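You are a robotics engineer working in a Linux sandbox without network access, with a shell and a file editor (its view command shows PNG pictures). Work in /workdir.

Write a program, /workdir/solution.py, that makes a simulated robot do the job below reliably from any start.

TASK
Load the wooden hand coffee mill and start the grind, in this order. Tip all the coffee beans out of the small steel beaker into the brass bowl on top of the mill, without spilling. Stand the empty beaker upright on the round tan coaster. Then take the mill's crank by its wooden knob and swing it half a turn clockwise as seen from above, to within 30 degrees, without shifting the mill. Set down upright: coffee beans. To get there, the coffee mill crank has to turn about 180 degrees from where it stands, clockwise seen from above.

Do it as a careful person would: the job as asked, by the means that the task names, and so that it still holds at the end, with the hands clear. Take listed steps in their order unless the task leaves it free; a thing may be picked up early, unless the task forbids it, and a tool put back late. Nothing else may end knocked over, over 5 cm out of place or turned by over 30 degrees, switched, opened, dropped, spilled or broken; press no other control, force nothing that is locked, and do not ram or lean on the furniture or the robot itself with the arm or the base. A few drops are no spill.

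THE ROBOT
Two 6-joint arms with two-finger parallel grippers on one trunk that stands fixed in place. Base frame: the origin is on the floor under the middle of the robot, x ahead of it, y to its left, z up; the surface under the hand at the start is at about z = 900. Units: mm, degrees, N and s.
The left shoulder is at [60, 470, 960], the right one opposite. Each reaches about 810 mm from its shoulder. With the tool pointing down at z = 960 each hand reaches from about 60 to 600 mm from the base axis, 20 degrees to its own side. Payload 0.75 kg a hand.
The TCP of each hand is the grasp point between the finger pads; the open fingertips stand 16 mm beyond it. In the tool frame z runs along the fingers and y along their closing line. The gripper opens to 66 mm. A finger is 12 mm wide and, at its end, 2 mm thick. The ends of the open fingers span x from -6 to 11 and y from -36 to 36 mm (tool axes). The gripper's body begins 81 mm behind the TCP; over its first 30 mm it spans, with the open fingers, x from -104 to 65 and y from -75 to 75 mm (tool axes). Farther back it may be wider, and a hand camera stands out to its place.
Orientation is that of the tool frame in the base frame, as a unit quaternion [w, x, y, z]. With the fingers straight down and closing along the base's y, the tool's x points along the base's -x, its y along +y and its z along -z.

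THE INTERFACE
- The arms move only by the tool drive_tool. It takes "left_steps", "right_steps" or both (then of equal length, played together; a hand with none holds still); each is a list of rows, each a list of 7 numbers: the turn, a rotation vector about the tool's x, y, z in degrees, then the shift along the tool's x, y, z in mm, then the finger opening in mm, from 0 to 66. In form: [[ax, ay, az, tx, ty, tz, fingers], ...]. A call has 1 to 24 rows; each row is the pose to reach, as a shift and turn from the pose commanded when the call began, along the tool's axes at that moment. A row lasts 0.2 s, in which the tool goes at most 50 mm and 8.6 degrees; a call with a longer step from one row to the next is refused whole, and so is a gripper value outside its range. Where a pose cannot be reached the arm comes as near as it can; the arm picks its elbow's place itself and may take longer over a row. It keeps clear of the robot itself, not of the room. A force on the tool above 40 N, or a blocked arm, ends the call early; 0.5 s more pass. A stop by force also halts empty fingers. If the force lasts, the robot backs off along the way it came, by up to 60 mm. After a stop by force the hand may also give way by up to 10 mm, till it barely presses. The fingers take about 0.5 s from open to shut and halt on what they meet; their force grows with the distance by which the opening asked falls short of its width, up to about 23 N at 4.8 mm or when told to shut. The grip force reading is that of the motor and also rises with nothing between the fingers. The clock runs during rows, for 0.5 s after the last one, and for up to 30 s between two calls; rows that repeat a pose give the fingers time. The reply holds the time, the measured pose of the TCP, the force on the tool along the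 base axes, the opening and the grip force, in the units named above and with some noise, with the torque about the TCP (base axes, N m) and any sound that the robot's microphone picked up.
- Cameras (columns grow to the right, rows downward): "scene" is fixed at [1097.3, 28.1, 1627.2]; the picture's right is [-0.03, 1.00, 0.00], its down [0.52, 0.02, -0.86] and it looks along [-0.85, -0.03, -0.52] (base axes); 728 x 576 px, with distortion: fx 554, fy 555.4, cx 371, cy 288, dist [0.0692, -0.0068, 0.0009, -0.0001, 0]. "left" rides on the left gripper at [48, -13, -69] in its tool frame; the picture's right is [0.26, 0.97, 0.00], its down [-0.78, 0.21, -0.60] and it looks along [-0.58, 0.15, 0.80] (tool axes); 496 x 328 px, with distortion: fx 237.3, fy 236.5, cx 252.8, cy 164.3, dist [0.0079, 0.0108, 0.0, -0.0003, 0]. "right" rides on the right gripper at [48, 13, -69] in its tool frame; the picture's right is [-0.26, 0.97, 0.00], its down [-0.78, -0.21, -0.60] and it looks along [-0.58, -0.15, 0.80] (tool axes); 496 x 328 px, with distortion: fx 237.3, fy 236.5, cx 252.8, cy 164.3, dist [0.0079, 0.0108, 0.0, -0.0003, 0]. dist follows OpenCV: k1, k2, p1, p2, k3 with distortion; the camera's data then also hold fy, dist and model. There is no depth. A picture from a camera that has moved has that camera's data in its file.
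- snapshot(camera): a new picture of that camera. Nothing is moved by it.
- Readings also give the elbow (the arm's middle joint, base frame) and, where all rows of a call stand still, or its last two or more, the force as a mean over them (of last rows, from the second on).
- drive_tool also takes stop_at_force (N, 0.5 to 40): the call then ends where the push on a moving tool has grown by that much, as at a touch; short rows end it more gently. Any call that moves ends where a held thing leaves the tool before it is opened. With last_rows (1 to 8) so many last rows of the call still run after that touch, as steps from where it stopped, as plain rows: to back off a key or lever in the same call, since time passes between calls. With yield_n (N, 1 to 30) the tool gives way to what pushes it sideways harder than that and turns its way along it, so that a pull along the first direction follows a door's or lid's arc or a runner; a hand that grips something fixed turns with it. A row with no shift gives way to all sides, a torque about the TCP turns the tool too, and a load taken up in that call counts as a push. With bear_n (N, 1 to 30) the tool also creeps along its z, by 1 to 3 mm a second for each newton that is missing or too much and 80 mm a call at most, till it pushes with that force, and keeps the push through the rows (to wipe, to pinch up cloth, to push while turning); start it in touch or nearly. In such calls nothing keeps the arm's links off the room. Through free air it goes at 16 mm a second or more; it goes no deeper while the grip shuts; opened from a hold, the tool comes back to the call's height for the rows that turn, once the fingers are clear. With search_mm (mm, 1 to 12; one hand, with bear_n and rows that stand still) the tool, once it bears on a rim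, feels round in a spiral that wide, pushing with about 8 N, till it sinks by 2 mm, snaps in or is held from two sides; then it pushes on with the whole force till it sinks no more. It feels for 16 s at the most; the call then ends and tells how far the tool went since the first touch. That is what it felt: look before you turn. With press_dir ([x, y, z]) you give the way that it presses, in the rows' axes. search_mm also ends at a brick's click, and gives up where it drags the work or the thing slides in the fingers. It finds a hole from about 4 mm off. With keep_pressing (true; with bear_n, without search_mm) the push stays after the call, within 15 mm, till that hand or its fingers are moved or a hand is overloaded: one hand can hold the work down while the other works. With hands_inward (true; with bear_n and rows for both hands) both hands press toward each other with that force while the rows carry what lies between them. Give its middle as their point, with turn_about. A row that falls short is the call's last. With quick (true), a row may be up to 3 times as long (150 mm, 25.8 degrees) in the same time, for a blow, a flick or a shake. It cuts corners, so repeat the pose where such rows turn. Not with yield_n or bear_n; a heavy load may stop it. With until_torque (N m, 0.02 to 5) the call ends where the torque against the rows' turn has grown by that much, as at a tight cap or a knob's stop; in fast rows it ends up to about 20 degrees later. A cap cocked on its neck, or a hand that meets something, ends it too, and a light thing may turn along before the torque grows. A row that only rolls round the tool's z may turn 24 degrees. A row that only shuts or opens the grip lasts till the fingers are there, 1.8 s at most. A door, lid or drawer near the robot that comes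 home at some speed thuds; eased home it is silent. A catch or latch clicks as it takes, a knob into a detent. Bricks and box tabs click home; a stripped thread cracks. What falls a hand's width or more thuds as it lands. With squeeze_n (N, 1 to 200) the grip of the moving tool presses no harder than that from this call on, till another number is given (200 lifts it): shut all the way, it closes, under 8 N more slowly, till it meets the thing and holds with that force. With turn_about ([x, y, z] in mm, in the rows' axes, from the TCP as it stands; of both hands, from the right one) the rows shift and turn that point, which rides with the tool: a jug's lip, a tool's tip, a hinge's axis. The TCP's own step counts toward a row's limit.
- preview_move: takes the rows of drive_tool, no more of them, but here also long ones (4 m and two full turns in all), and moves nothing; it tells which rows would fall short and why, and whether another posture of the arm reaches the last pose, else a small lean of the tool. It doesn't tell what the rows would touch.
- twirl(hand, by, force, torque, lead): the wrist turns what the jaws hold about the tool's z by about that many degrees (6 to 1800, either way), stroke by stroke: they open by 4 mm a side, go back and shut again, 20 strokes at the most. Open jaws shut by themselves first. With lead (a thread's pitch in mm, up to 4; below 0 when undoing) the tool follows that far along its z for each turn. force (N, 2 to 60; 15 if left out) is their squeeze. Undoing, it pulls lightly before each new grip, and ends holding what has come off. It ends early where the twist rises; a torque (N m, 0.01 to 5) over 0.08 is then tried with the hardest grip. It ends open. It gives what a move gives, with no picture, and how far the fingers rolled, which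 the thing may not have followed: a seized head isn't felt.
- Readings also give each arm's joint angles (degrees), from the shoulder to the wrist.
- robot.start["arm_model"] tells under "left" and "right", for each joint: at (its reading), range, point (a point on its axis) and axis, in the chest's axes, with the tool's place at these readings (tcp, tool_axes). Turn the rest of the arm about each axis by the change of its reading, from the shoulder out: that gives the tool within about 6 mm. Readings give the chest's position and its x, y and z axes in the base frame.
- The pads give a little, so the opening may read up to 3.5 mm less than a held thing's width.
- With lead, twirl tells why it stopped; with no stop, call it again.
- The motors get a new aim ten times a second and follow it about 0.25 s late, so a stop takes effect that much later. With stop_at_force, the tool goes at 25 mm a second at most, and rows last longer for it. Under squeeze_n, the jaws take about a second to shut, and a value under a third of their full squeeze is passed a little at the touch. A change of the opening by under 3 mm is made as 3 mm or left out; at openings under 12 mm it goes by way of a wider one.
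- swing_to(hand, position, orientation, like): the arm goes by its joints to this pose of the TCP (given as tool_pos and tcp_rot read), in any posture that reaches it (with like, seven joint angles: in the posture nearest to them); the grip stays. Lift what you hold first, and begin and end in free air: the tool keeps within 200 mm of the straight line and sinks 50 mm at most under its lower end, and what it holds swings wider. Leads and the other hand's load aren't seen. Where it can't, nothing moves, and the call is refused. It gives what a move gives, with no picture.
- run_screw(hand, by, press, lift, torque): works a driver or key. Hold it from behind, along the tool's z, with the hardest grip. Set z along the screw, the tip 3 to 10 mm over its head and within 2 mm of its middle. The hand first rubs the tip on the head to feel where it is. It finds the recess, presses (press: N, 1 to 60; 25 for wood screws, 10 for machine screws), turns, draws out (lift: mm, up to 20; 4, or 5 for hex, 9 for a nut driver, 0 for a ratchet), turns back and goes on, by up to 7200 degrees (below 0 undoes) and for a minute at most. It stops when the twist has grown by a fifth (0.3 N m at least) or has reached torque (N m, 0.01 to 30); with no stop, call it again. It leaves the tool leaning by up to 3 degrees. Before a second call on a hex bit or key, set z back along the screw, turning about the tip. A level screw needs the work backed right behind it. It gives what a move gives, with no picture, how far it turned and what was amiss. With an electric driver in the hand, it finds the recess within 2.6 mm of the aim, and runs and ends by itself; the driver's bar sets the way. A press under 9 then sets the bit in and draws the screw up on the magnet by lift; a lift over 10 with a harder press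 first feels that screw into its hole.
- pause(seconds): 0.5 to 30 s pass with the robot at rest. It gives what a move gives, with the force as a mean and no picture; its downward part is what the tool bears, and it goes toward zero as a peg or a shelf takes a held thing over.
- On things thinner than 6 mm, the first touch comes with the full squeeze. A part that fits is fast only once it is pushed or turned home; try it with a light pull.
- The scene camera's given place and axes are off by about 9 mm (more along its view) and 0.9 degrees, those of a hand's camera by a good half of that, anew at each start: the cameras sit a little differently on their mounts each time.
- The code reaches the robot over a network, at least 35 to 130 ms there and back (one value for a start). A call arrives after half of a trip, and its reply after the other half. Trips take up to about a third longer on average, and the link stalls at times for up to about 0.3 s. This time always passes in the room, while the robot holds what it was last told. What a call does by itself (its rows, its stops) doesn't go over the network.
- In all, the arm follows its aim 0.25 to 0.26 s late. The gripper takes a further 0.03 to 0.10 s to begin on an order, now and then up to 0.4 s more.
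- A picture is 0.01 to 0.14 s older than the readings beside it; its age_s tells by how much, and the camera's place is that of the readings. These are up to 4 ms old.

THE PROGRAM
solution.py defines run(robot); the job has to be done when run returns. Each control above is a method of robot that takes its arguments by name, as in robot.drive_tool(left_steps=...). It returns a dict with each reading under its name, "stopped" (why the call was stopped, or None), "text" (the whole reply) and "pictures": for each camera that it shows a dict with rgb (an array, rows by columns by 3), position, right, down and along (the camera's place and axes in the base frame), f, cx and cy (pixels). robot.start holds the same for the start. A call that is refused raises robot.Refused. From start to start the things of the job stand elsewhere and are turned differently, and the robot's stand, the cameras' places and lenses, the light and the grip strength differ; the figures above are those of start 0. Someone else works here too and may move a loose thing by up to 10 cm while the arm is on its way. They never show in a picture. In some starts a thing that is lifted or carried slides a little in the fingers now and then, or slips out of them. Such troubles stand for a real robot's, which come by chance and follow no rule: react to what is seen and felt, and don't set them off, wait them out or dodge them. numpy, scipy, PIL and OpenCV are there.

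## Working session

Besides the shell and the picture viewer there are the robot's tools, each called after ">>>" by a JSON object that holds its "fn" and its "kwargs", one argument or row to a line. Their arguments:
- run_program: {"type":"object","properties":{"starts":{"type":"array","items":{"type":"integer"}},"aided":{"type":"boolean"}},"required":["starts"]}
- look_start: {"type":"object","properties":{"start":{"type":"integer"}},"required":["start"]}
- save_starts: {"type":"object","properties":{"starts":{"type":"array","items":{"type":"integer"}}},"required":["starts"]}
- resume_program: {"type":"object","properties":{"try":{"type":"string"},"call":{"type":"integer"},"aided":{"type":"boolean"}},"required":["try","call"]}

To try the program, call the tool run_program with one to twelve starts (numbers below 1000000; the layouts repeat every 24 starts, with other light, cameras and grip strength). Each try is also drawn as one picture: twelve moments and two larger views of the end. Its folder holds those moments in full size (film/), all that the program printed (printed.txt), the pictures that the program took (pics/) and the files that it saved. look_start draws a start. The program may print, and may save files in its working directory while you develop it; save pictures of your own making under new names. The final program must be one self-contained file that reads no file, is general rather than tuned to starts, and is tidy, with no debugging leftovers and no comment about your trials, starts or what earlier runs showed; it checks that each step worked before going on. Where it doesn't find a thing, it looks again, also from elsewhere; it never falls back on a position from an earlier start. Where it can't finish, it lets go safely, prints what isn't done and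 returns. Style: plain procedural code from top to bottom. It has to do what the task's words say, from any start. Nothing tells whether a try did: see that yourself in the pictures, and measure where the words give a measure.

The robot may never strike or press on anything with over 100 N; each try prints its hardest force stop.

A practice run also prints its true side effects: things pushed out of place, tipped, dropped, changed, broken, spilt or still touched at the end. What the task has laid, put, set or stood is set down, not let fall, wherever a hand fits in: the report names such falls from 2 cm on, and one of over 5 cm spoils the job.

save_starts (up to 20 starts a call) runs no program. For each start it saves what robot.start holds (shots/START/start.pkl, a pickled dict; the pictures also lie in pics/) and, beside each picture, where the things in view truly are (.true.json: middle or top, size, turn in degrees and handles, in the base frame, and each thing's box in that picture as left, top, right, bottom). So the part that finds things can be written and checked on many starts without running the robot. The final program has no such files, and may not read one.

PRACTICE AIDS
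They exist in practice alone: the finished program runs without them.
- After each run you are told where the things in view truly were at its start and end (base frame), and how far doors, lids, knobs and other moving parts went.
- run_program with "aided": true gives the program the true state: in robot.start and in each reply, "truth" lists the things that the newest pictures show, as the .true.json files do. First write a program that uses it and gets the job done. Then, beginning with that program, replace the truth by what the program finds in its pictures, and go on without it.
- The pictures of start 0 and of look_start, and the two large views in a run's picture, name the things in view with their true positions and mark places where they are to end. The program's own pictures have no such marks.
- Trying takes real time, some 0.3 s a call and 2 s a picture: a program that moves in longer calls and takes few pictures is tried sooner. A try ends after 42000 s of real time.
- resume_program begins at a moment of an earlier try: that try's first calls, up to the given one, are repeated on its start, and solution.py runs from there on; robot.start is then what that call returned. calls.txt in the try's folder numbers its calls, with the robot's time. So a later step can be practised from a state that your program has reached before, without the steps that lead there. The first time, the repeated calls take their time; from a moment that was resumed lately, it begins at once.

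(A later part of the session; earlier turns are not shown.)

```bash
cd /workdir && cat src/e_job.py
```

```text
# ---------------------------------------------------------------- the beaker

def corner_path(pos, rot, back, up):
    """Tool poses (..., steps) that come `back` mm along the fingers' line to `pos`, and then rise by `up`."""
    offsets = (np.r_[np.linspace(-back, 0, 6), np.zeros(4)][:, None] * rot[..., None, :, 2]
               + np.r_[np.zeros(5), np.linspace(0, up, 5)][:, None] * Z)
    return pos[..., None, :] + offsets, np.broadcast_to(rot[..., None, :, :], offsets.shape + (3,))


def best_at_table(w, hand, pos, rot, penalty):
    """Of tool poses at a beaker that stands, the best one: its merit, its joint path in and up, and its rotation.

    The hand keeps to the robot's side of the beaker, since other things may stand beyond it.
    """
    q = joint_path(hand, *corner_path(pos, rot, 70, 55))
    centres, radii = arm_balls(hand, np.nan_to_num(q[:, :6]), OPEN)
    beyond = np.maximum((centres[..., 0] + radii).max((1, 2)) - np.maximum(pos[..., 0] + 50, 470), 0)
    merit = (path_merit(w, hand, q, 28, ("cup", "table", "other arm")) - penalty - 0.5 * beyond
             - 0.06 * np.abs(np.nan_to_num(q[..., 3])).max(1))
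    best = merit.argmax()
    return SimpleNamespace(merit=merit[best], path=q[best], rot=rot[best])


def plan_grip(w, hand, foot):
    heading, pitch = grid(azimuth(foot - SHOULDER[hand]) + np.arange(-80, 81, 8), [23, 27, 33, 40])
    return best_at_table(w, hand, foot + GRIP_HEIGHT * Z, pointing(heading, pitch), 0.8 * (pitch - 23))


def plan_set_down(w, hand, foot):
    held, lean = cup_in_tool(w)
    rot = about(Z, azimuth(foot - SHOULDER[hand]) + np.arange(-80, 81, 5) - azimuth(lean[2])) @ lean.T
    swivel = np.linalg.norm(turn_vector(rot @ tool_pose(w, hand)[1].T), axis=1)
    return best_at_table(w, hand, foot - rot @ held, rot, (0.02 if w.firm else 0.1) * swivel)


def holds_cup(w, hand):
    return abs(w.reply[f"{hand}_width"] - GRIP_WIDTH) < 12


def check_hold(w):
    """Measures with the hand's own camera how the beaker has slid and turned in the fingers; tells if it is firm."""
    view, width = snapshot(w, w.holder), w.reply[f"{w.holder}_width"]
    (pos, rot), (foot, lean) = tool_pose(w, w.holder), w.grasp
    field, scores, errors = edge_field(view, 3), [], []
    for tilt, down in zip(*grid(np.arange(-36, 37, 4), np.arange(-26, 60, 12))):
        slides = np.stack(grid(down + np.arange(0, 12, 2), [0], np.arange(-24, 34, 2)), 1)
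        score = match(view, field, "cup", pos + (about(Y, tilt) @ foot + slides) @ rot.T, rot @ about(Y, tilt) @ lean)
        scores.append(score.max())
        errors.append(np.r_[tilt * Y, slides[score.argmax()]])
    likeliest = np.array(errors)[np.argsort(scores)[-4:]]
    fits = [fit(w, view, "cup", *reset(w.x, w.cov, "grasp", error, PRIOR["grasp"])) for error in likeliest]
    fits.append(fit(w, view, "cup", w.x, w.cov))
    merits = np.array([credit(each) * each.share ** 0.5 for each in fits]) + [0, 0, 0, 0, 0.05]
    if adopt(w, "cup", fits[merits.argmax()], leniency=0.18):
        foot, lean = cup_in_tool(w)
        height = -foot @ lean[:, 2]
        w.firm, w.width = 25 < height < 66 and (foot + height * lean[:, 2])[2] < 10, width
    elif abs(width - w.width) > 0.7:
        w.firm = False
    return w.firm


def set_down(w, foot):
    """Brings the held beaker upright over a place, lowers it until it stands, lets go and draws the hand back."""
    hand, axis = w.holder, thing_pose(w, "cup")[1][:, 2]
    rot = about(unit(np.cross(axis, Z)), np.degrees(np.arccos(min(axis[2], 1)))) @ tool_pose(w, hand)[1]
    pos = foot - rot @ cup_in_tool(w)[0]
    height = max(tool_pose(w, hand)[0][2] - pos[2], 20)
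    glide(w, hand, (pos + height * Z)[None], rot, mm=8)
    held_up = 0
    while held_up < (4 if height < 8 else 8):
        if height < -22:
            raise Stuck("the beaker finds no ground")
        step = np.clip(height - 7, 3, 12)
        height -= step
        shift(w, hand, -step * Z, mm=max(step / 2, 2))
        held_up = read_pose(w.reply, hand)[0][2] - forward(hand, w.arms[hand].aim)[0][2]
    shift(w, hand, (held_up - 2) * Z, mm=2)
    place = thing_pose(w, "cup")[0]
    set_fingers(w, hand, OPEN)
    w.holder = None
    w.x, w.cov = reset(w.x, w.cov, "cup", [place[0], place[1], foot[2] - TABLE], [3, 3, 0.5])
    shift(w, hand, -70 * rot[:, 2], mm=8)


def close_in(w, hand, rot):
    """Lines the open fingers up with the beaker and, once they are seen to be in line, brings them round it."""
    for _ in range(5):
        if not sight(w, hand, snapshot(w, hand), "cup", 20):
            break
        line = corner_path(thing_pose(w, "cup")[0] + GRIP_HEIGHT * Z, rot, 70, 0)[0][2:6]
        if np.linalg.norm(line[0] - forward(hand, aimed_joints(w, hand))[0]) < 4:
            glide(w, hand, line[1:], rot, mm=8)
            return True
        glide(w, hand, line[:1], rot, mm=8)
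    return False


def pick_cup(w, hand):
    """Takes the beaker by its sides and lifts it; if it slides in the fingers, stands it down and takes it anew."""
    for _ in range(8):
        observe(w, inspect(w, hand, "cup", 55, 240), "mill")
        foot = thing_pose(w, "cup")[0]
        plan = plan_grip(w, hand, foot)
        if plan.merit < -20:
            raise Stuck(f"the beaker is out of the {hand} hand's reach")
        travel(w, hand, plan.path[0])
        if close_in(w, hand, plan.rot):
            w.width = set_fingers(w, hand, 0, squeeze_n=200)
            if abs(w.width - GRIP_WIDTH) < 4:
                pos, rot = tool_pose(w, hand)
                held = (thing_pose(w, "cup")[0] - pos) @ rot
                w.holder, w.firm, w.grasp = hand, True, (held - Y * (held + GRIP_HEIGHT * rot[2])[1], rot.T)
                w.x, w.cov = reset(w.x, w.cov, "grasp", 0, PRIOR["grasp"])
                shift(w, hand, 20 * Z, mm=6)
                shift(w, hand, 35 * Z, mm=10)
                if check_hold(w):
                    return
                set_down(w, foot)
                continue
            set_fingers(w, hand, OPEN)
        follow(w, hand, plan.path[:1], mm=10)
    raise Stuck("the beaker cannot be picked up")


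def take_cup(w):
    """Gets the beaker into the hand that reaches it best, unless one holds it already."""
    if not w.holder:
        foot = thing_pose(w, "cup")[0]
        merits = [plan_grip(w, each, foot).merit - 0.03 * np.linalg.norm(foot - SHOULDER[each]) for each in HANDS]
        hand = HANDS[np.argmax(merits)]
        rest(w, OTHER[hand])
        pick_cup(w, hand)


def carry_aside(w, taker):
    """Carries the beaker over a free spot where the hand `taker` can get it, a near one if it is loosely held."""
    hand = w.holder
    spots = np.stack(grid([345, 370, 395, 420], np.arange(-275, 276, 25), [TABLE]), 1)
    spots = np.vstack([spots, np.r_[w.x[AT["cup"]][:2], TABLE]])
    for name, room in (("mill", 130), ("coaster", 90)):
        spots = spots[np.linalg.norm(spots - thing_pose(w, name)[0], axis=1) > room]
    merits = [min(plan_set_down(w, hand, spot).merit, plan_grip(w, taker, spot).merit) for spot in spots]
    if max(merits) < -10:
        raise Stuck("there is no free spot for the beaker")
    way = np.linalg.norm(spots - thing_pose(w, "cup")[0], axis=1)
    near_edge = np.maximum(390 - spots[:, 0], 0) ** 2 / 200
    spot = spots[np.argmax(merits - near_edge - (0.01 if w.firm else 0.1) * way)]
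    rest(w, OTHER[hand])
    travel(w, hand, plan_set_down(w, hand, spot).path[-1])
    check_hold(w)
    return spot


def put_aside(w, taker):
    hand = w.holder
    set_down(w, carry_aside(w, taker))
    rest(w, hand)


def regrip(w, taker):
    """Takes the beaker anew, with the same hand or the other, by way of the table."""
    put_aside(w, taker)
    pick_cup(w, taker)


# ---------------------------------------------------------------- the pour

def pour_poses(w, side, swivel, lift, tilt):
    """Tool poses (..., tilts) that pour from one side of the bowl; `swivel` is the hand's angle round the beaker."""
    foot, lean = cup_in_tool(w)
    side, swivel, lift = (np.asarray(value, float)[..., None] for value in (side, swivel, lift))
    lip = (thing_pose(w, "mill")[0] + toward(side) * np.interp(tilt, POUR_TILT, POUR_RADIUS)[:, None]
           + (BOWL_TOP + lift + np.interp(tilt, POUR_TILT, POUR_HEIGHT))[..., None] * Z)
    cup = about(Z, side + 180) @ about(Y, tilt)
    rot = cup @ about(Z, -swivel - azimuth(lean[2])) @ lean.T
    return lip - apply(cup, [CUP_RIM, 0, CUP_HEIGHT]) - apply(rot, foot), rot


def plan_pour(w, hand):
    """The side, swivel and extra height for a pour that keeps clear of the mill, its bridge and its crank."""
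    w = SimpleNamespace(**{**vars(w), "holder": hand})
    mill = thing_pose(w, "mill")[0]
    side, swivel, lift = grid(azimuth(SHOULDER[hand] - mill) + np.arange(-120, 121, 10), np.arange(-110, 111, 10),
                              [0, 6, 12])
    q = joint_path(hand, *pour_poses(w, side, swivel, lift, np.linspace(0, POUR_TILT[-1], 11)))
    gap = clearance(w, hand, q, ("other arm",)).min(1)
    in_the_way = w.x[AT["mill"]][2] + w.x[AT["bridge"]][0], w.x[AT["crank"]][0]
    free = np.min([np.abs(wrap(side - angle)) for angle in in_the_way], 0)
    beyond = np.maximum(forward(hand, np.nan_to_num(q))[3][..., 0].max(1) - mill[0] + 50, 0)
    merit = (np.minimum(gap, 30) - 4 * np.maximum(5 - gap, 0) - awkwardness(q) - 1.2 * lift - 0.03 * beyond
             + 0.05 * free - 0.2 * np.maximum(65 - free, 0))
    best = merit.argmax()
    return SimpleNamespace(merit=merit[best], gap=gap[best], path=q[best], way=(side[best], swivel[best], lift[best]))


def tip(w, way, tilt, degrees):
    """Tilts the held beaker about its lip, from where it is to this tilt, by so many degrees in a row."""
    now = np.degrees(np.arccos(np.clip(thing_pose(w, "cup")[1][2, 2], -1, 1)))
    tilts = np.linspace(now, tilt, int(abs(tilt - now) / 5) + 2)[1:]
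    glide(w, w.holder, *pour_poses(w, *way, tilts), degrees=degrees, mm=8)


def in_line(w, view):
    """Measures the mill and the held beaker in one picture; tells whether the mill still stands where it was."""
    before = thing_pose(w, "mill")[0]
    seen = observe(w, view, "mill")
    sight(w, w.holder, view, "cup", 20)
    if not seen or np.linalg.norm(thing_pose(w, "mill")[0] - before) > 15:
        w.known.discard("crank")
    return "crank" in w.known


def looks_empty(w, view):
    """Whether a picture looks into the held beaker and shows only bright steel there, no black beans."""
    sight(w, w.holder, view, "cup", 20)
    (view.eye, view.rot), (foot, rot) = camera_pose(w, view), thing_pose(w, "cup")
    radius, angle = grid(np.arange(2, 25, 2), np.arange(0, 360, 6))
    mouth = foot + (radius[:, None] * toward(angle) + CUP_HEIGHT * Z) @ rot.T
    light = sample(view.image, project(view, mouth)).mean(-1)
    return unit(view.eye - foot) @ rot[:, 2] > 0.85 and np.mean(light < 0.2 * np.median(view.image)) < 0.01


def still_clear(w, way, tilt):
    """Whether the beaker is firmly held, and the rest of the pour keeps clear of the mill as it now sits."""
    firm = check_hold(w)
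    q = joint_path(w.holder, *pour_poses(w, *way, np.linspace(tilt, POUR_TILT[-1], 9)), aimed_joints(w, w.holder))
    return firm and clearance(w, w.holder, q, ("other arm",)).min() > -2


def pour(w, plan):
    """Tips the beans into the bowl while the other hand's camera watches; tells whether the beaker is empty."""
    hand, watcher, side = w.holder, OTHER[w.holder], plan.way[0]
    rest(w, watcher)
    travel(w, hand, plan.path[0])
    if not still_clear(w, plan.way, 0):
        return False
    w.arms[hand].ahead = plan.path
    view = look(w, watcher, thing_pose(w, "mill")[0] + BOWL_TOP * Z + 45 * toward(side), 52, 240, side)
    w.arms[hand].ahead = []
    if not in_line(w, view):
        return False
    try:
        for tilt in (45, 70, 82, 94, 108):
            tip(w, plan.way, tilt, 4 if tilt <= 70 else 1.2)
            if not still_clear(w, plan.way, tilt) or (tilt <= 70 and not in_line(w, snapshot(w, watcher))):
                return False
        tip(w, plan.way, POUR_TILT[-1], 1.5)
        check_hold(w)
        tip(w, plan.way, 45, 4)
        if looks_empty(w, snapshot(w, watcher)):
            return True
    finally:
        if holds_cup(w, hand):
            tip(w, plan.way, 0, 5)
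    carry_aside(w, watcher)
    return looks_empty(w, look(w, watcher, thing_pose(w, "cup")[0] + CUP_HEIGHT * Z, 82, 220))


def load_mill(w):
    """Picks up the beaker and empties it into the mill, with the hand that has more room for it."""
    for _ in range(8):
        survey(w)
        take_cup(w)
        if "crank" not in w.known:
            continue
        plan, other = (plan_pour(w, hand) for hand in (w.holder, OTHER[w.holder]))
        if other.gap > 2 and other.merit > plan.merit + 15:
            regrip(w, OTHER[w.holder])
        elif not w.firm or plan.gap < 2:
            regrip(w, w.holder)
        elif pour(w, plan):
            w.emptied = True
            return rest(w, OTHER[w.holder])
    raise Stuck("the beaker does not come empty")


# ---------------------------------------------------------------- the coaster

def on_coaster(w, within):
    """Looks whether the beaker stands upright on the coaster, at most so far from its middle."""
    if w.holder or np.linalg.norm(w.x[AT["cup"]][:2] - w.x[AT["coaster"]]) > COASTER_RADIUS:
        return False
    hand = "left" if w.x[AT["cup"]][1] > 0 else "right"
    rest(w, OTHER[hand])
    loosen(w, "coaster", 8)
    if not observe(w, inspect(w, hand, "cup", 65, 240), "coaster"):
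        observe(w, inspect(w, hand, "coaster", 80, 260), "cup")
    rest(w, hand)
    return np.linalg.norm(w.x[AT["cup"]][:2] - w.x[AT["coaster"]]) < within


def stand_on_coaster(w, within=13):
    """Stands the beaker on the coaster, unless it is seen to stand there."""
    for _ in range(8):
        survey(w)
        if on_coaster(w, within):
            return
        take_cup(w)
        hand, watcher = w.holder, OTHER[w.holder]
        top = thing_pose(w, "coaster")[0] + COASTER_HEIGHT * Z
        plan = plan_set_down(w, hand, top)
        if plan.merit < min(12, plan_set_down(w, watcher, top).merit):
            regrip(w, watcher)
            continue
        if plan.merit < -15:
            raise Stuck("the coaster is out of reach")
        rest(w, watcher)
        travel(w, hand, plan.path[-1])
        check_hold(w)
        loosen(w, "coaster", 8)
        sight(w, hand, inspect(w, watcher, "coaster", 40, 260), "cup", 20)
        rest(w, watcher)
        if np.linalg.norm(thing_pose(w, "coaster")[0][:2] - top[:2]) < 25:
            set_down(w, thing_pose(w, "coaster")[0] + COASTER_HEIGHT * Z)
    raise Stuck("the beaker does not come to stand on the coaster")


def keep_on_coaster(w):
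    """Looks once more, and puts the beaker back if its foot no longer rests wholly on the coaster."""
    stand_on_coaster(w, COASTER_RADIUS - CUP_FOOT)


# ---------------------------------------------------------------- the crank

def crank_to_go(w):
    """How many degrees the crank has yet to turn clockwise on the mill."""
    return (w.x[AT["crank"]][0] - w.x[AT["mill"]][2] - w.crank_goal + 90) % 360 - 90


def pushing(w, heading, sweep):
    """1 for a stroke that pushes the knob along the fingers, -1 for one that pulls it, 0 for one that goes sideways."""
    return np.sign(sweep) * np.sin(np.radians(w.x[AT["crank"]][0] - sweep / 2 - heading))


def stroke_poses(w, heading, pitch, sweep, along):
    """Tool poses (..., steps) that come up to the knob, take it clockwise by `sweep` and draw back; and the knob's way.

    The knob is fixed to the crank, so the hand turns with it, by the share `along`; `heading` is its heading halfway.
    The hand bears a little down and outward, which keeps the mill on its feet. A pushed knob creeps toward the palm and
    a pulled one toward the tips, so it is taken at the other end of the pads.
    """
    share = np.r_[0, 0, np.linspace(0, 1, 9), 1, 1]
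    bearing = np.interp(share, [0, 0.125, 1], [0, 0.4, 1])[:, None]
    heading, pitch, sweep, along = (np.asarray(value, float)[..., None] for value in (heading, pitch, sweep, along))
    back = (np.r_[54, 26, np.zeros(9), 26, 54] + 8.5 + 3.5 * pushing(w, heading, sweep))[..., None]
    knob = thing_pose(w, "mill")[0] + (CRANK_LENGTH + 2 * bearing) * toward(w.x[AT["crank"]][0] - sweep * share)
    rot = pointing(heading - along * sweep * (share - 0.5), pitch + 0 * share)
    return knob + (KNOB_GRIP - 9 * bearing) * Z - back * rot[..., 2] - 3 * rot[..., 0], rot, knob


def plan_stroke(w, hand, failed):
    """One hand's best next stroke: a long one, sideways, clear of the mill, and unlike those that failed."""
    mill, to_go = thing_pose(w, "mill")[0], crank_to_go(w)
    sweeps = to_go / np.unique(np.ceil(abs(to_go) / np.array([66, 48, 36, 24])))
    heading, pitch, sweep, along = grid(azimuth(mill - SHOULDER[hand]) + np.arange(-70, 71, 7), np.arange(4, 56, 5),
                                        sweeps, [1, 0.7])
    pos, rot, knob = stroke_poses(w, heading, pitch, sweep, along)
    q = joint_path(hand, pos, rot)
    centres, radii = arm_balls(hand, np.nan_to_num(q), OPEN)
    over_crank = (to_rod(centres, mill + 196 * Z, knob[:, :, None] + 196 * Z, 7) - radii).min((1, 2))
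    alike = sum(np.exp(-((heading - each.way[0]) / 20) ** 2 - ((pitch - each.way[1]) / 12) ** 2)
                for each in failed if each.hand == hand)
    merit = (path_merit(w, hand, q, np.minimum(over_crank, 12), ("crank", "other arm"))
             - 3 * np.abs(pushing(w, heading, sweep)) - 4 * alike
             + np.abs(sweep) * (0.1 - 0.3 * (1 - along)) - 0.02 * np.abs(np.nan_to_num(q[..., 3])).max(1))
    best = merit.argmax()
    return SimpleNamespace(merit=merit[best], hand=hand, start=q[best, 0],
                           way=(heading[best], pitch[best], sweep[best], along[best]))


def stroke(w, plan):
    """Takes the knob, swings it by one stroke and lets go; does nothing if the knob is not where it is expected.

    The grip is light, so that the fingers slip on the knob before they drag the mill.
    """
    hand = plan.hand
    travel(w, hand, plan.start)
    for step in (1, 2):
        if not sight(w, hand, snapshot(w, hand), "crank", 32):
            return follow(w, hand, plan.start[None], mm=8)
        pos, rot, _ = stroke_poses(w, *plan.way)
        glide(w, hand, pos[step:step + 1], rot[step], mm=6)
    if abs(set_fingers(w, hand, 0, squeeze_n=KNOB_SQUEEZE) - 2 * KNOB_RADIUS) < 5:
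        with suppress(Stopped):
            glide(w, hand, pos[3:-2], rot[3:-2], mm=4, degrees=3)
        w.x, w.cov = reset(w.x, w.cov, "crank", azimuth(tool_pose(w, hand)[0] - thing_pose(w, "mill")[0]), [5])
    set_fingers(w, hand, OPEN)
    shift(w, hand, -55 * tool_pose(w, hand)[1][:, 2], mm=8)


def turn_crank(w):
    """Takes the crank by its knob half a turn clockwise, stroke by stroke, and measures how far it went."""
    survey(w)
    hand, tried, left_before = "left" if thing_pose(w, "mill")[0][1] > 0 else "right", [], np.inf
    for _ in range(18):
        rest(w, OTHER[hand])
        inspect_mill(w, hand)
        if -20 < crank_to_go(w) < 10:
            return rest(w, hand)
        if abs(crank_to_go(w)) < left_before - 10:
            tried, left_before = [], abs(crank_to_go(w))
        plans = [plan_stroke(w, each, tried) for each in HANDS]
        plan = max(plans, key=lambda each: each.merit + 2.5 * (each.hand == hand))
        if plan.merit < -12:
            raise Stuck("the knob is out of reach")
        if plan.hand == hand:
            stroke(w, plan)
            tried.append(plan)
        hand = plan.hand
    raise Stuck("the crank does not follow the hand")


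# ---------------------------------------------------------------- the job

def begin(robot):
    """The program's knowledge of the world, before it has seen anything."""
    start = robot.start
    w = SimpleNamespace(robot=robot, reply=start, x=np.zeros(ENDS[-1]), known=set(), holder=None, grasp=None,
                        cov=np.diag(np.concatenate(list(PRIOR.values())) ** 2), pictured={}, mounts={}, arms={},
                        firm=False, width=OPEN, emptied=False, crank_goal=None)
    for hand in HANDS:
        q = w.pictured[hand] = read_joints(start, hand)
        w.mounts[hand] = find_mount(start["pictures"][hand], start, hand)
        w.arms[hand] = SimpleNamespace(command=read_pose(start, hand), aim=q, home=q, sense=np.zeros(6), ahead=[],
                                       opening=OPEN)
    return w


def recover(w):
    """After a mishap: gets the free hands out of the way, and stands the beaker down if it is only loosely held."""
    if w.holder and not holds_cup(w, w.holder):
        w.holder = None
        w.known.discard("cup")
    for hand in HANDS:
        w.arms[hand].ahead = []
        if hand != w.holder:
            if w.arms[hand].opening < OPEN:
                set_fingers(w, hand, OPEN)
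            rest(w, hand)
    if w.holder and not w.firm:
        put_aside(w, w.holder)


def run(robot):
    w = begin(robot)
    steps = [(load_mill, "tip the beans into the mill"), (stand_on_coaster, "stand the beaker on the coaster"),
             (turn_crank, "swing the crank half a turn"), (keep_on_coaster, "check that the beaker is still in place")]
    troubles = (Stuck, robot.Refused, ValueError, cv2.error)
    for hand in HANDS:
        with suppress(*troubles):
            calibrate(w, hand)
    for _ in range(8):
        try:
            recover(w)
            while steps:
                steps[0][0](w)
                steps.pop(0)
            print("Done: the beans are in the mill, the beaker stands on the coaster and the crank is turned.")
            return
        except troubles as trouble:
            print(f"Trouble while trying to {steps[0][1]}: {trouble}.")
    with suppress(*troubles):
        recover(w)
        if w.holder:
            put_aside(w, w.holder)
    print("Not done: " + "; ".join(words for _, words in steps) + ".")
```

```bash
cd /workdir && python -c "
from PIL import Image
ims=[Image.open(f'runs/027_start122/pics/{n}.png') for n in ['020_right','024_right','031_right','043_right','048_right','067_right']]
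W,H=ims[0].size
o=Image.new('RGB',(W*3,H*2))
for i,m in enumerate(ims): o.paste(m,((i%3)*W,(i//3)*H))
o.save('/tmp/a122.png')
"; cat runs/027_start122/pics/031_right.json; ls runs/027_start122; cat src/b_motion.py
```

```text
{"position": [332.9, -221.8, 990.9], "right": [0.5926, 0.7627, 0.2595], "down": [-0.324, -0.0693, 0.9435], "along": [0.7376, -0.6431, 0.206], "f": 237.3, "cx": 252.8, "cy": 164.3, "fy": 236.5, "dist": [0.0079, 0.0108, 0.0, -0.0003, 0], "model": "radial", "age_s": 0.033}calls.txt
film
film.png
pics
printed.txt
solution.py

# ---------------------------------------------------------------- moving

def friction_lag(hand, q, sense):
    """How far each joint stays above its command, by the way it last moved (sense from -1 to 1)."""
    reach = np.linalg.norm((forward(hand, q)[3] - SHOULDER[hand])[:2])
    rising = np.array([-0.12, -0.33 + 0.0014 * reach, -0.05, -0.3, -0.2, -0.3])
    falling = np.array([0.12, 0.2 + 0.005 * reach, 0.9, 0.3, 0.6, 0.3])
    return (rising * (1 + sense) + falling * (1 - sense)) / 2


def commanded_pose(w, hand, aim):
    """The pose to ask for so that the joints come to read `aim`."""
    arm = w.arms[hand]
    arm.sense = np.clip(arm.sense + (aim - arm.aim) / 0.12, -1, 1)
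    arm.aim = aim
    return forward(hand, aim - friction_lag(hand, aim, arm.sense))[:2]


def check_arrival(w, hand):
    """Raises if the move ended early, which leaves the joints free of friction, or if the beaker is lost."""
    arm, q = w.arms[hand], read_joints(w.reply, hand)
    if abs(q[3] - arm.aim[3]) > 20:
        # With the wrist nearly straight, the robot chooses the forearm's roll itself.
        arm.aim = np.r_[arm.aim[:3], q[3:]]
    if w.reply["stopped"]:
        arm.aim, arm.sense = q, np.zeros(6)
        arm.command = commanded_pose(w, hand, arm.aim)
        raise Stopped(w.reply["stopped"])
    if np.linalg.norm(read_pose(w.reply, hand)[0] - forward(hand, arm.aim)[0]) > 45:
        raise Stuck(f"the {hand} arm fell short")
    if w.holder == hand and arm.opening < OPEN and not holds_cup(w, hand):
        raise Stuck("the beaker slipped from the fingers")


def swing(w, hand, goal):
    """Moves by the joints, through free air, to true joint angles; in two halves if the robot refuses the whole.

    If the fingers' opening has changed on the way, the beaker has moved between them and is looked at.
    """
    arm, start = w.arms[hand], aimed_joints(w, hand)
    before = arm.aim, arm.sense
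    pos, rot = commanded_pose(w, hand, goal - w.x[AT[f"{hand} joints"]])
    try:
        w.reply = w.robot.swing_to(hand=hand, position=pos.tolist(),
                                   orientation=np.roll(Rotation.from_matrix(rot).as_quat(), 1).tolist(),
                                   like=np.insert(arm.aim * JOINT_SIGN[hand], 2, 0).tolist())
    except w.robot.Refused:
        arm.aim, arm.sense = before
        if np.abs(goal - start).max() < 10:
            raise Stuck(f"the {hand} arm cannot swing there")
        swing(w, hand, (start + goal) / 2)
        return swing(w, hand, goal)
    arm.command = pos, rot
    check_arrival(w, hand)
    if w.holder == hand and abs(w.reply[f"{hand}_width"] - w.width) > 0.5 and not check_hold(w):
        raise Stuck("the beaker slides in the fingers")


def drive(w, hand, poses, **options):
    """Sends tool poses, as the motors read them, and checks that they were played."""
    arm = w.arms[hand]
    for first in range(0, len(poses), 24):
        part, (origin, axes) = poses[first:first + 24], arm.command
        rows = [np.r_[turn_vector(axes.T @ rot), (pos - origin) @ axes, arm.opening].tolist() for pos, rot in part]
        w.reply = w.robot.drive_tool(**{f"{hand}_steps": rows}, **options)
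        arm.command = part[-1]
        if w.reply["stopped"]:
            break
    check_arrival(w, hand)


def follow(w, hand, path, mm=22.0, degrees=5.0):
    """Moves through true joint angles, by at most so much in a row, allowing for the joints' errors and friction."""
    arm, poses = w.arms[hand], []
    for goal in path - w.x[AT[f"{hand} joints"]]:
        pos, rot, _, _ = forward(hand, np.linspace(arm.aim, goal, 9))
        rows = 8 * max(np.linalg.norm(np.diff(pos, axis=0), axis=1).max() / mm,
                       np.linalg.norm(turn_vector(inverse(rot[:-1]) @ rot[1:]), axis=1).max() / degrees,
                       np.abs(goal - arm.aim).max() / 80)
        poses += [commanded_pose(w, hand, q) for q in np.linspace(arm.aim, goal, int(rows) + 2)[1:]]
    drive(w, hand, poses)


def aimed_joints(w, hand):
    return w.arms[hand].aim + w.x[AT[f"{hand} joints"]]


def glide(w, hand, pos, rot, **speed):
    """Moves the tool through true poses."""
    path = joint_path(hand, pos, np.broadcast_to(rot, pos.shape + (3,)), aimed_joints(w, hand))
    if np.isnan(path).any():
        raise Stuck(f"the {hand} arm cannot reach")
    follow(w, hand, path, **speed)


def shift(w, hand, offset, **speed):
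    """Moves the tool along a straight line."""
    pos, rot, _, _ = forward(hand, aimed_joints(w, hand))
    steps = int(np.linalg.norm(offset) / 12) + 2
    glide(w, hand, np.linspace(pos, pos + offset, steps)[1:], rot, **speed)


def set_fingers(w, hand, opening, **options):
    w.arms[hand].opening = opening
    drive(w, hand, [w.arms[hand].command] * 4, **options)
    return w.reply[f"{hand}_width"]


def detours(hand, q):
    """A posture itself, and the same raised, drawn back toward the shoulder and turned to point away from it."""
    pos, rot, _, _ = forward(hand, q)
    up, back, straighten = grid([0, 50, 120, 200, 280], [0, 70, 160], [0, 1])
    outward = unit((pos - SHOULDER[hand]) * [1, 1, 0])
    shifted = pos + up[:, None] * Z - back[:, None] * outward
    turned = about(Z, straighten * wrap(azimuth(outward) - azimuth(rot[:, 2]))) @ rot
    options = joint_path(hand, shifted[1:, None], turned[1:, None], q)[:, 0]
    return np.vstack([q, options[~np.isnan(options).any(1)]])


def leg_cost(w, hand, start, end, least):
    """The cost of straight legs in joint space: their length, more near things, endless under the least clearance."""
    start, end = np.broadcast_arrays(start, end)
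    q = np.moveaxis(np.linspace(start, end, 18), 0, -2)
    gap = clearance(w, hand, q)
    pos, rot, _, _ = forward(hand, q)
    step = np.linalg.norm(np.diff(pos, axis=-2), axis=-1) + np.abs(end - start).sum(-1, keepdims=True) / 30
    cost = (step * (1 + (np.maximum(50 - np.minimum(gap[..., 1:], gap[..., :-1]), 0) / 12) ** 2)).sum(-1)
    allowed = gap.min(-1) > least
    if w.holder == hand:
        upright = (rot @ cup_in_tool(w)[1])[..., 2, 2].min(-1)
        allowed &= (upright > 0.8) | w.emptied
        cost += 1500 * (1 - upright)
    return np.where(allowed, cost, np.inf)


def travel(w, hand, goal):
    """Moves to a posture by the cheapest way that keeps clear of everything; slowly if the beaker is loosely held."""
    start = aimed_joints(w, hand)
    if np.abs(goal - start).max() < 0.5:
        return
    least = min(12, clearance(w, hand, np.array([start, goal])).min() - 3)
    if w.holder != hand and leg_cost(w, hand, start, goal, 45) < np.inf:
        path = [goal]
    else:
        first, last = detours(hand, start), detours(hand, goal)
        cost = (leg_cost(w, hand, start, first, least)[:, None] + leg_cost(w, hand, last, goal, least)
                + np.array([leg_cost(w, hand, q, last, least) for q in first]))
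        if np.isinf(cost.min()):
            raise Stuck(f"the {hand} arm finds no free way")
        i, j = np.unravel_index(cost.argmin(), cost.shape)
        path = [first[i]] * int(i > 0) + [last[j]] * int(j > 0) + [goal]
    if w.holder == hand and not w.firm:
        return follow(w, hand, np.array(path), mm=8, degrees=2.5)
    for q in path:
        swing(w, hand, q)


def awkwardness(q):
    """A penalty for joint paths of shape (n, steps, 6) with fast, cramped, stretched or folded joints."""
    q = np.nan_to_num(q)
    haste = np.maximum(np.abs(np.diff(q, axis=-2)).max((-1, -2), initial=0) - 12, 0)
    straight_wrist = np.maximum(15 - np.abs(q[..., 4]).min(-1), 0)
    cramped = np.maximum(12 - np.minimum(q - JOINT_LOW, JOINT_HIGH - q).min((-1, -2)), 0)
    stretched = np.interp(q[..., 2].min(-1), [24, 36, 50], [30, 6, 0])
    folded = np.maximum(q[..., 2].max(-1) - 146, 0)
    return 0.6 * haste + 0.3 * straight_wrist + 0.3 * cramped + stretched + folded


def path_merit(w, hand, q, enough, skip=()):
    """Rates joint paths by their clearance, up to `enough`, and by their ease."""
    return np.minimum(clearance(w, hand, q, skip).min(-1), enough) - awkwardness(q)
```

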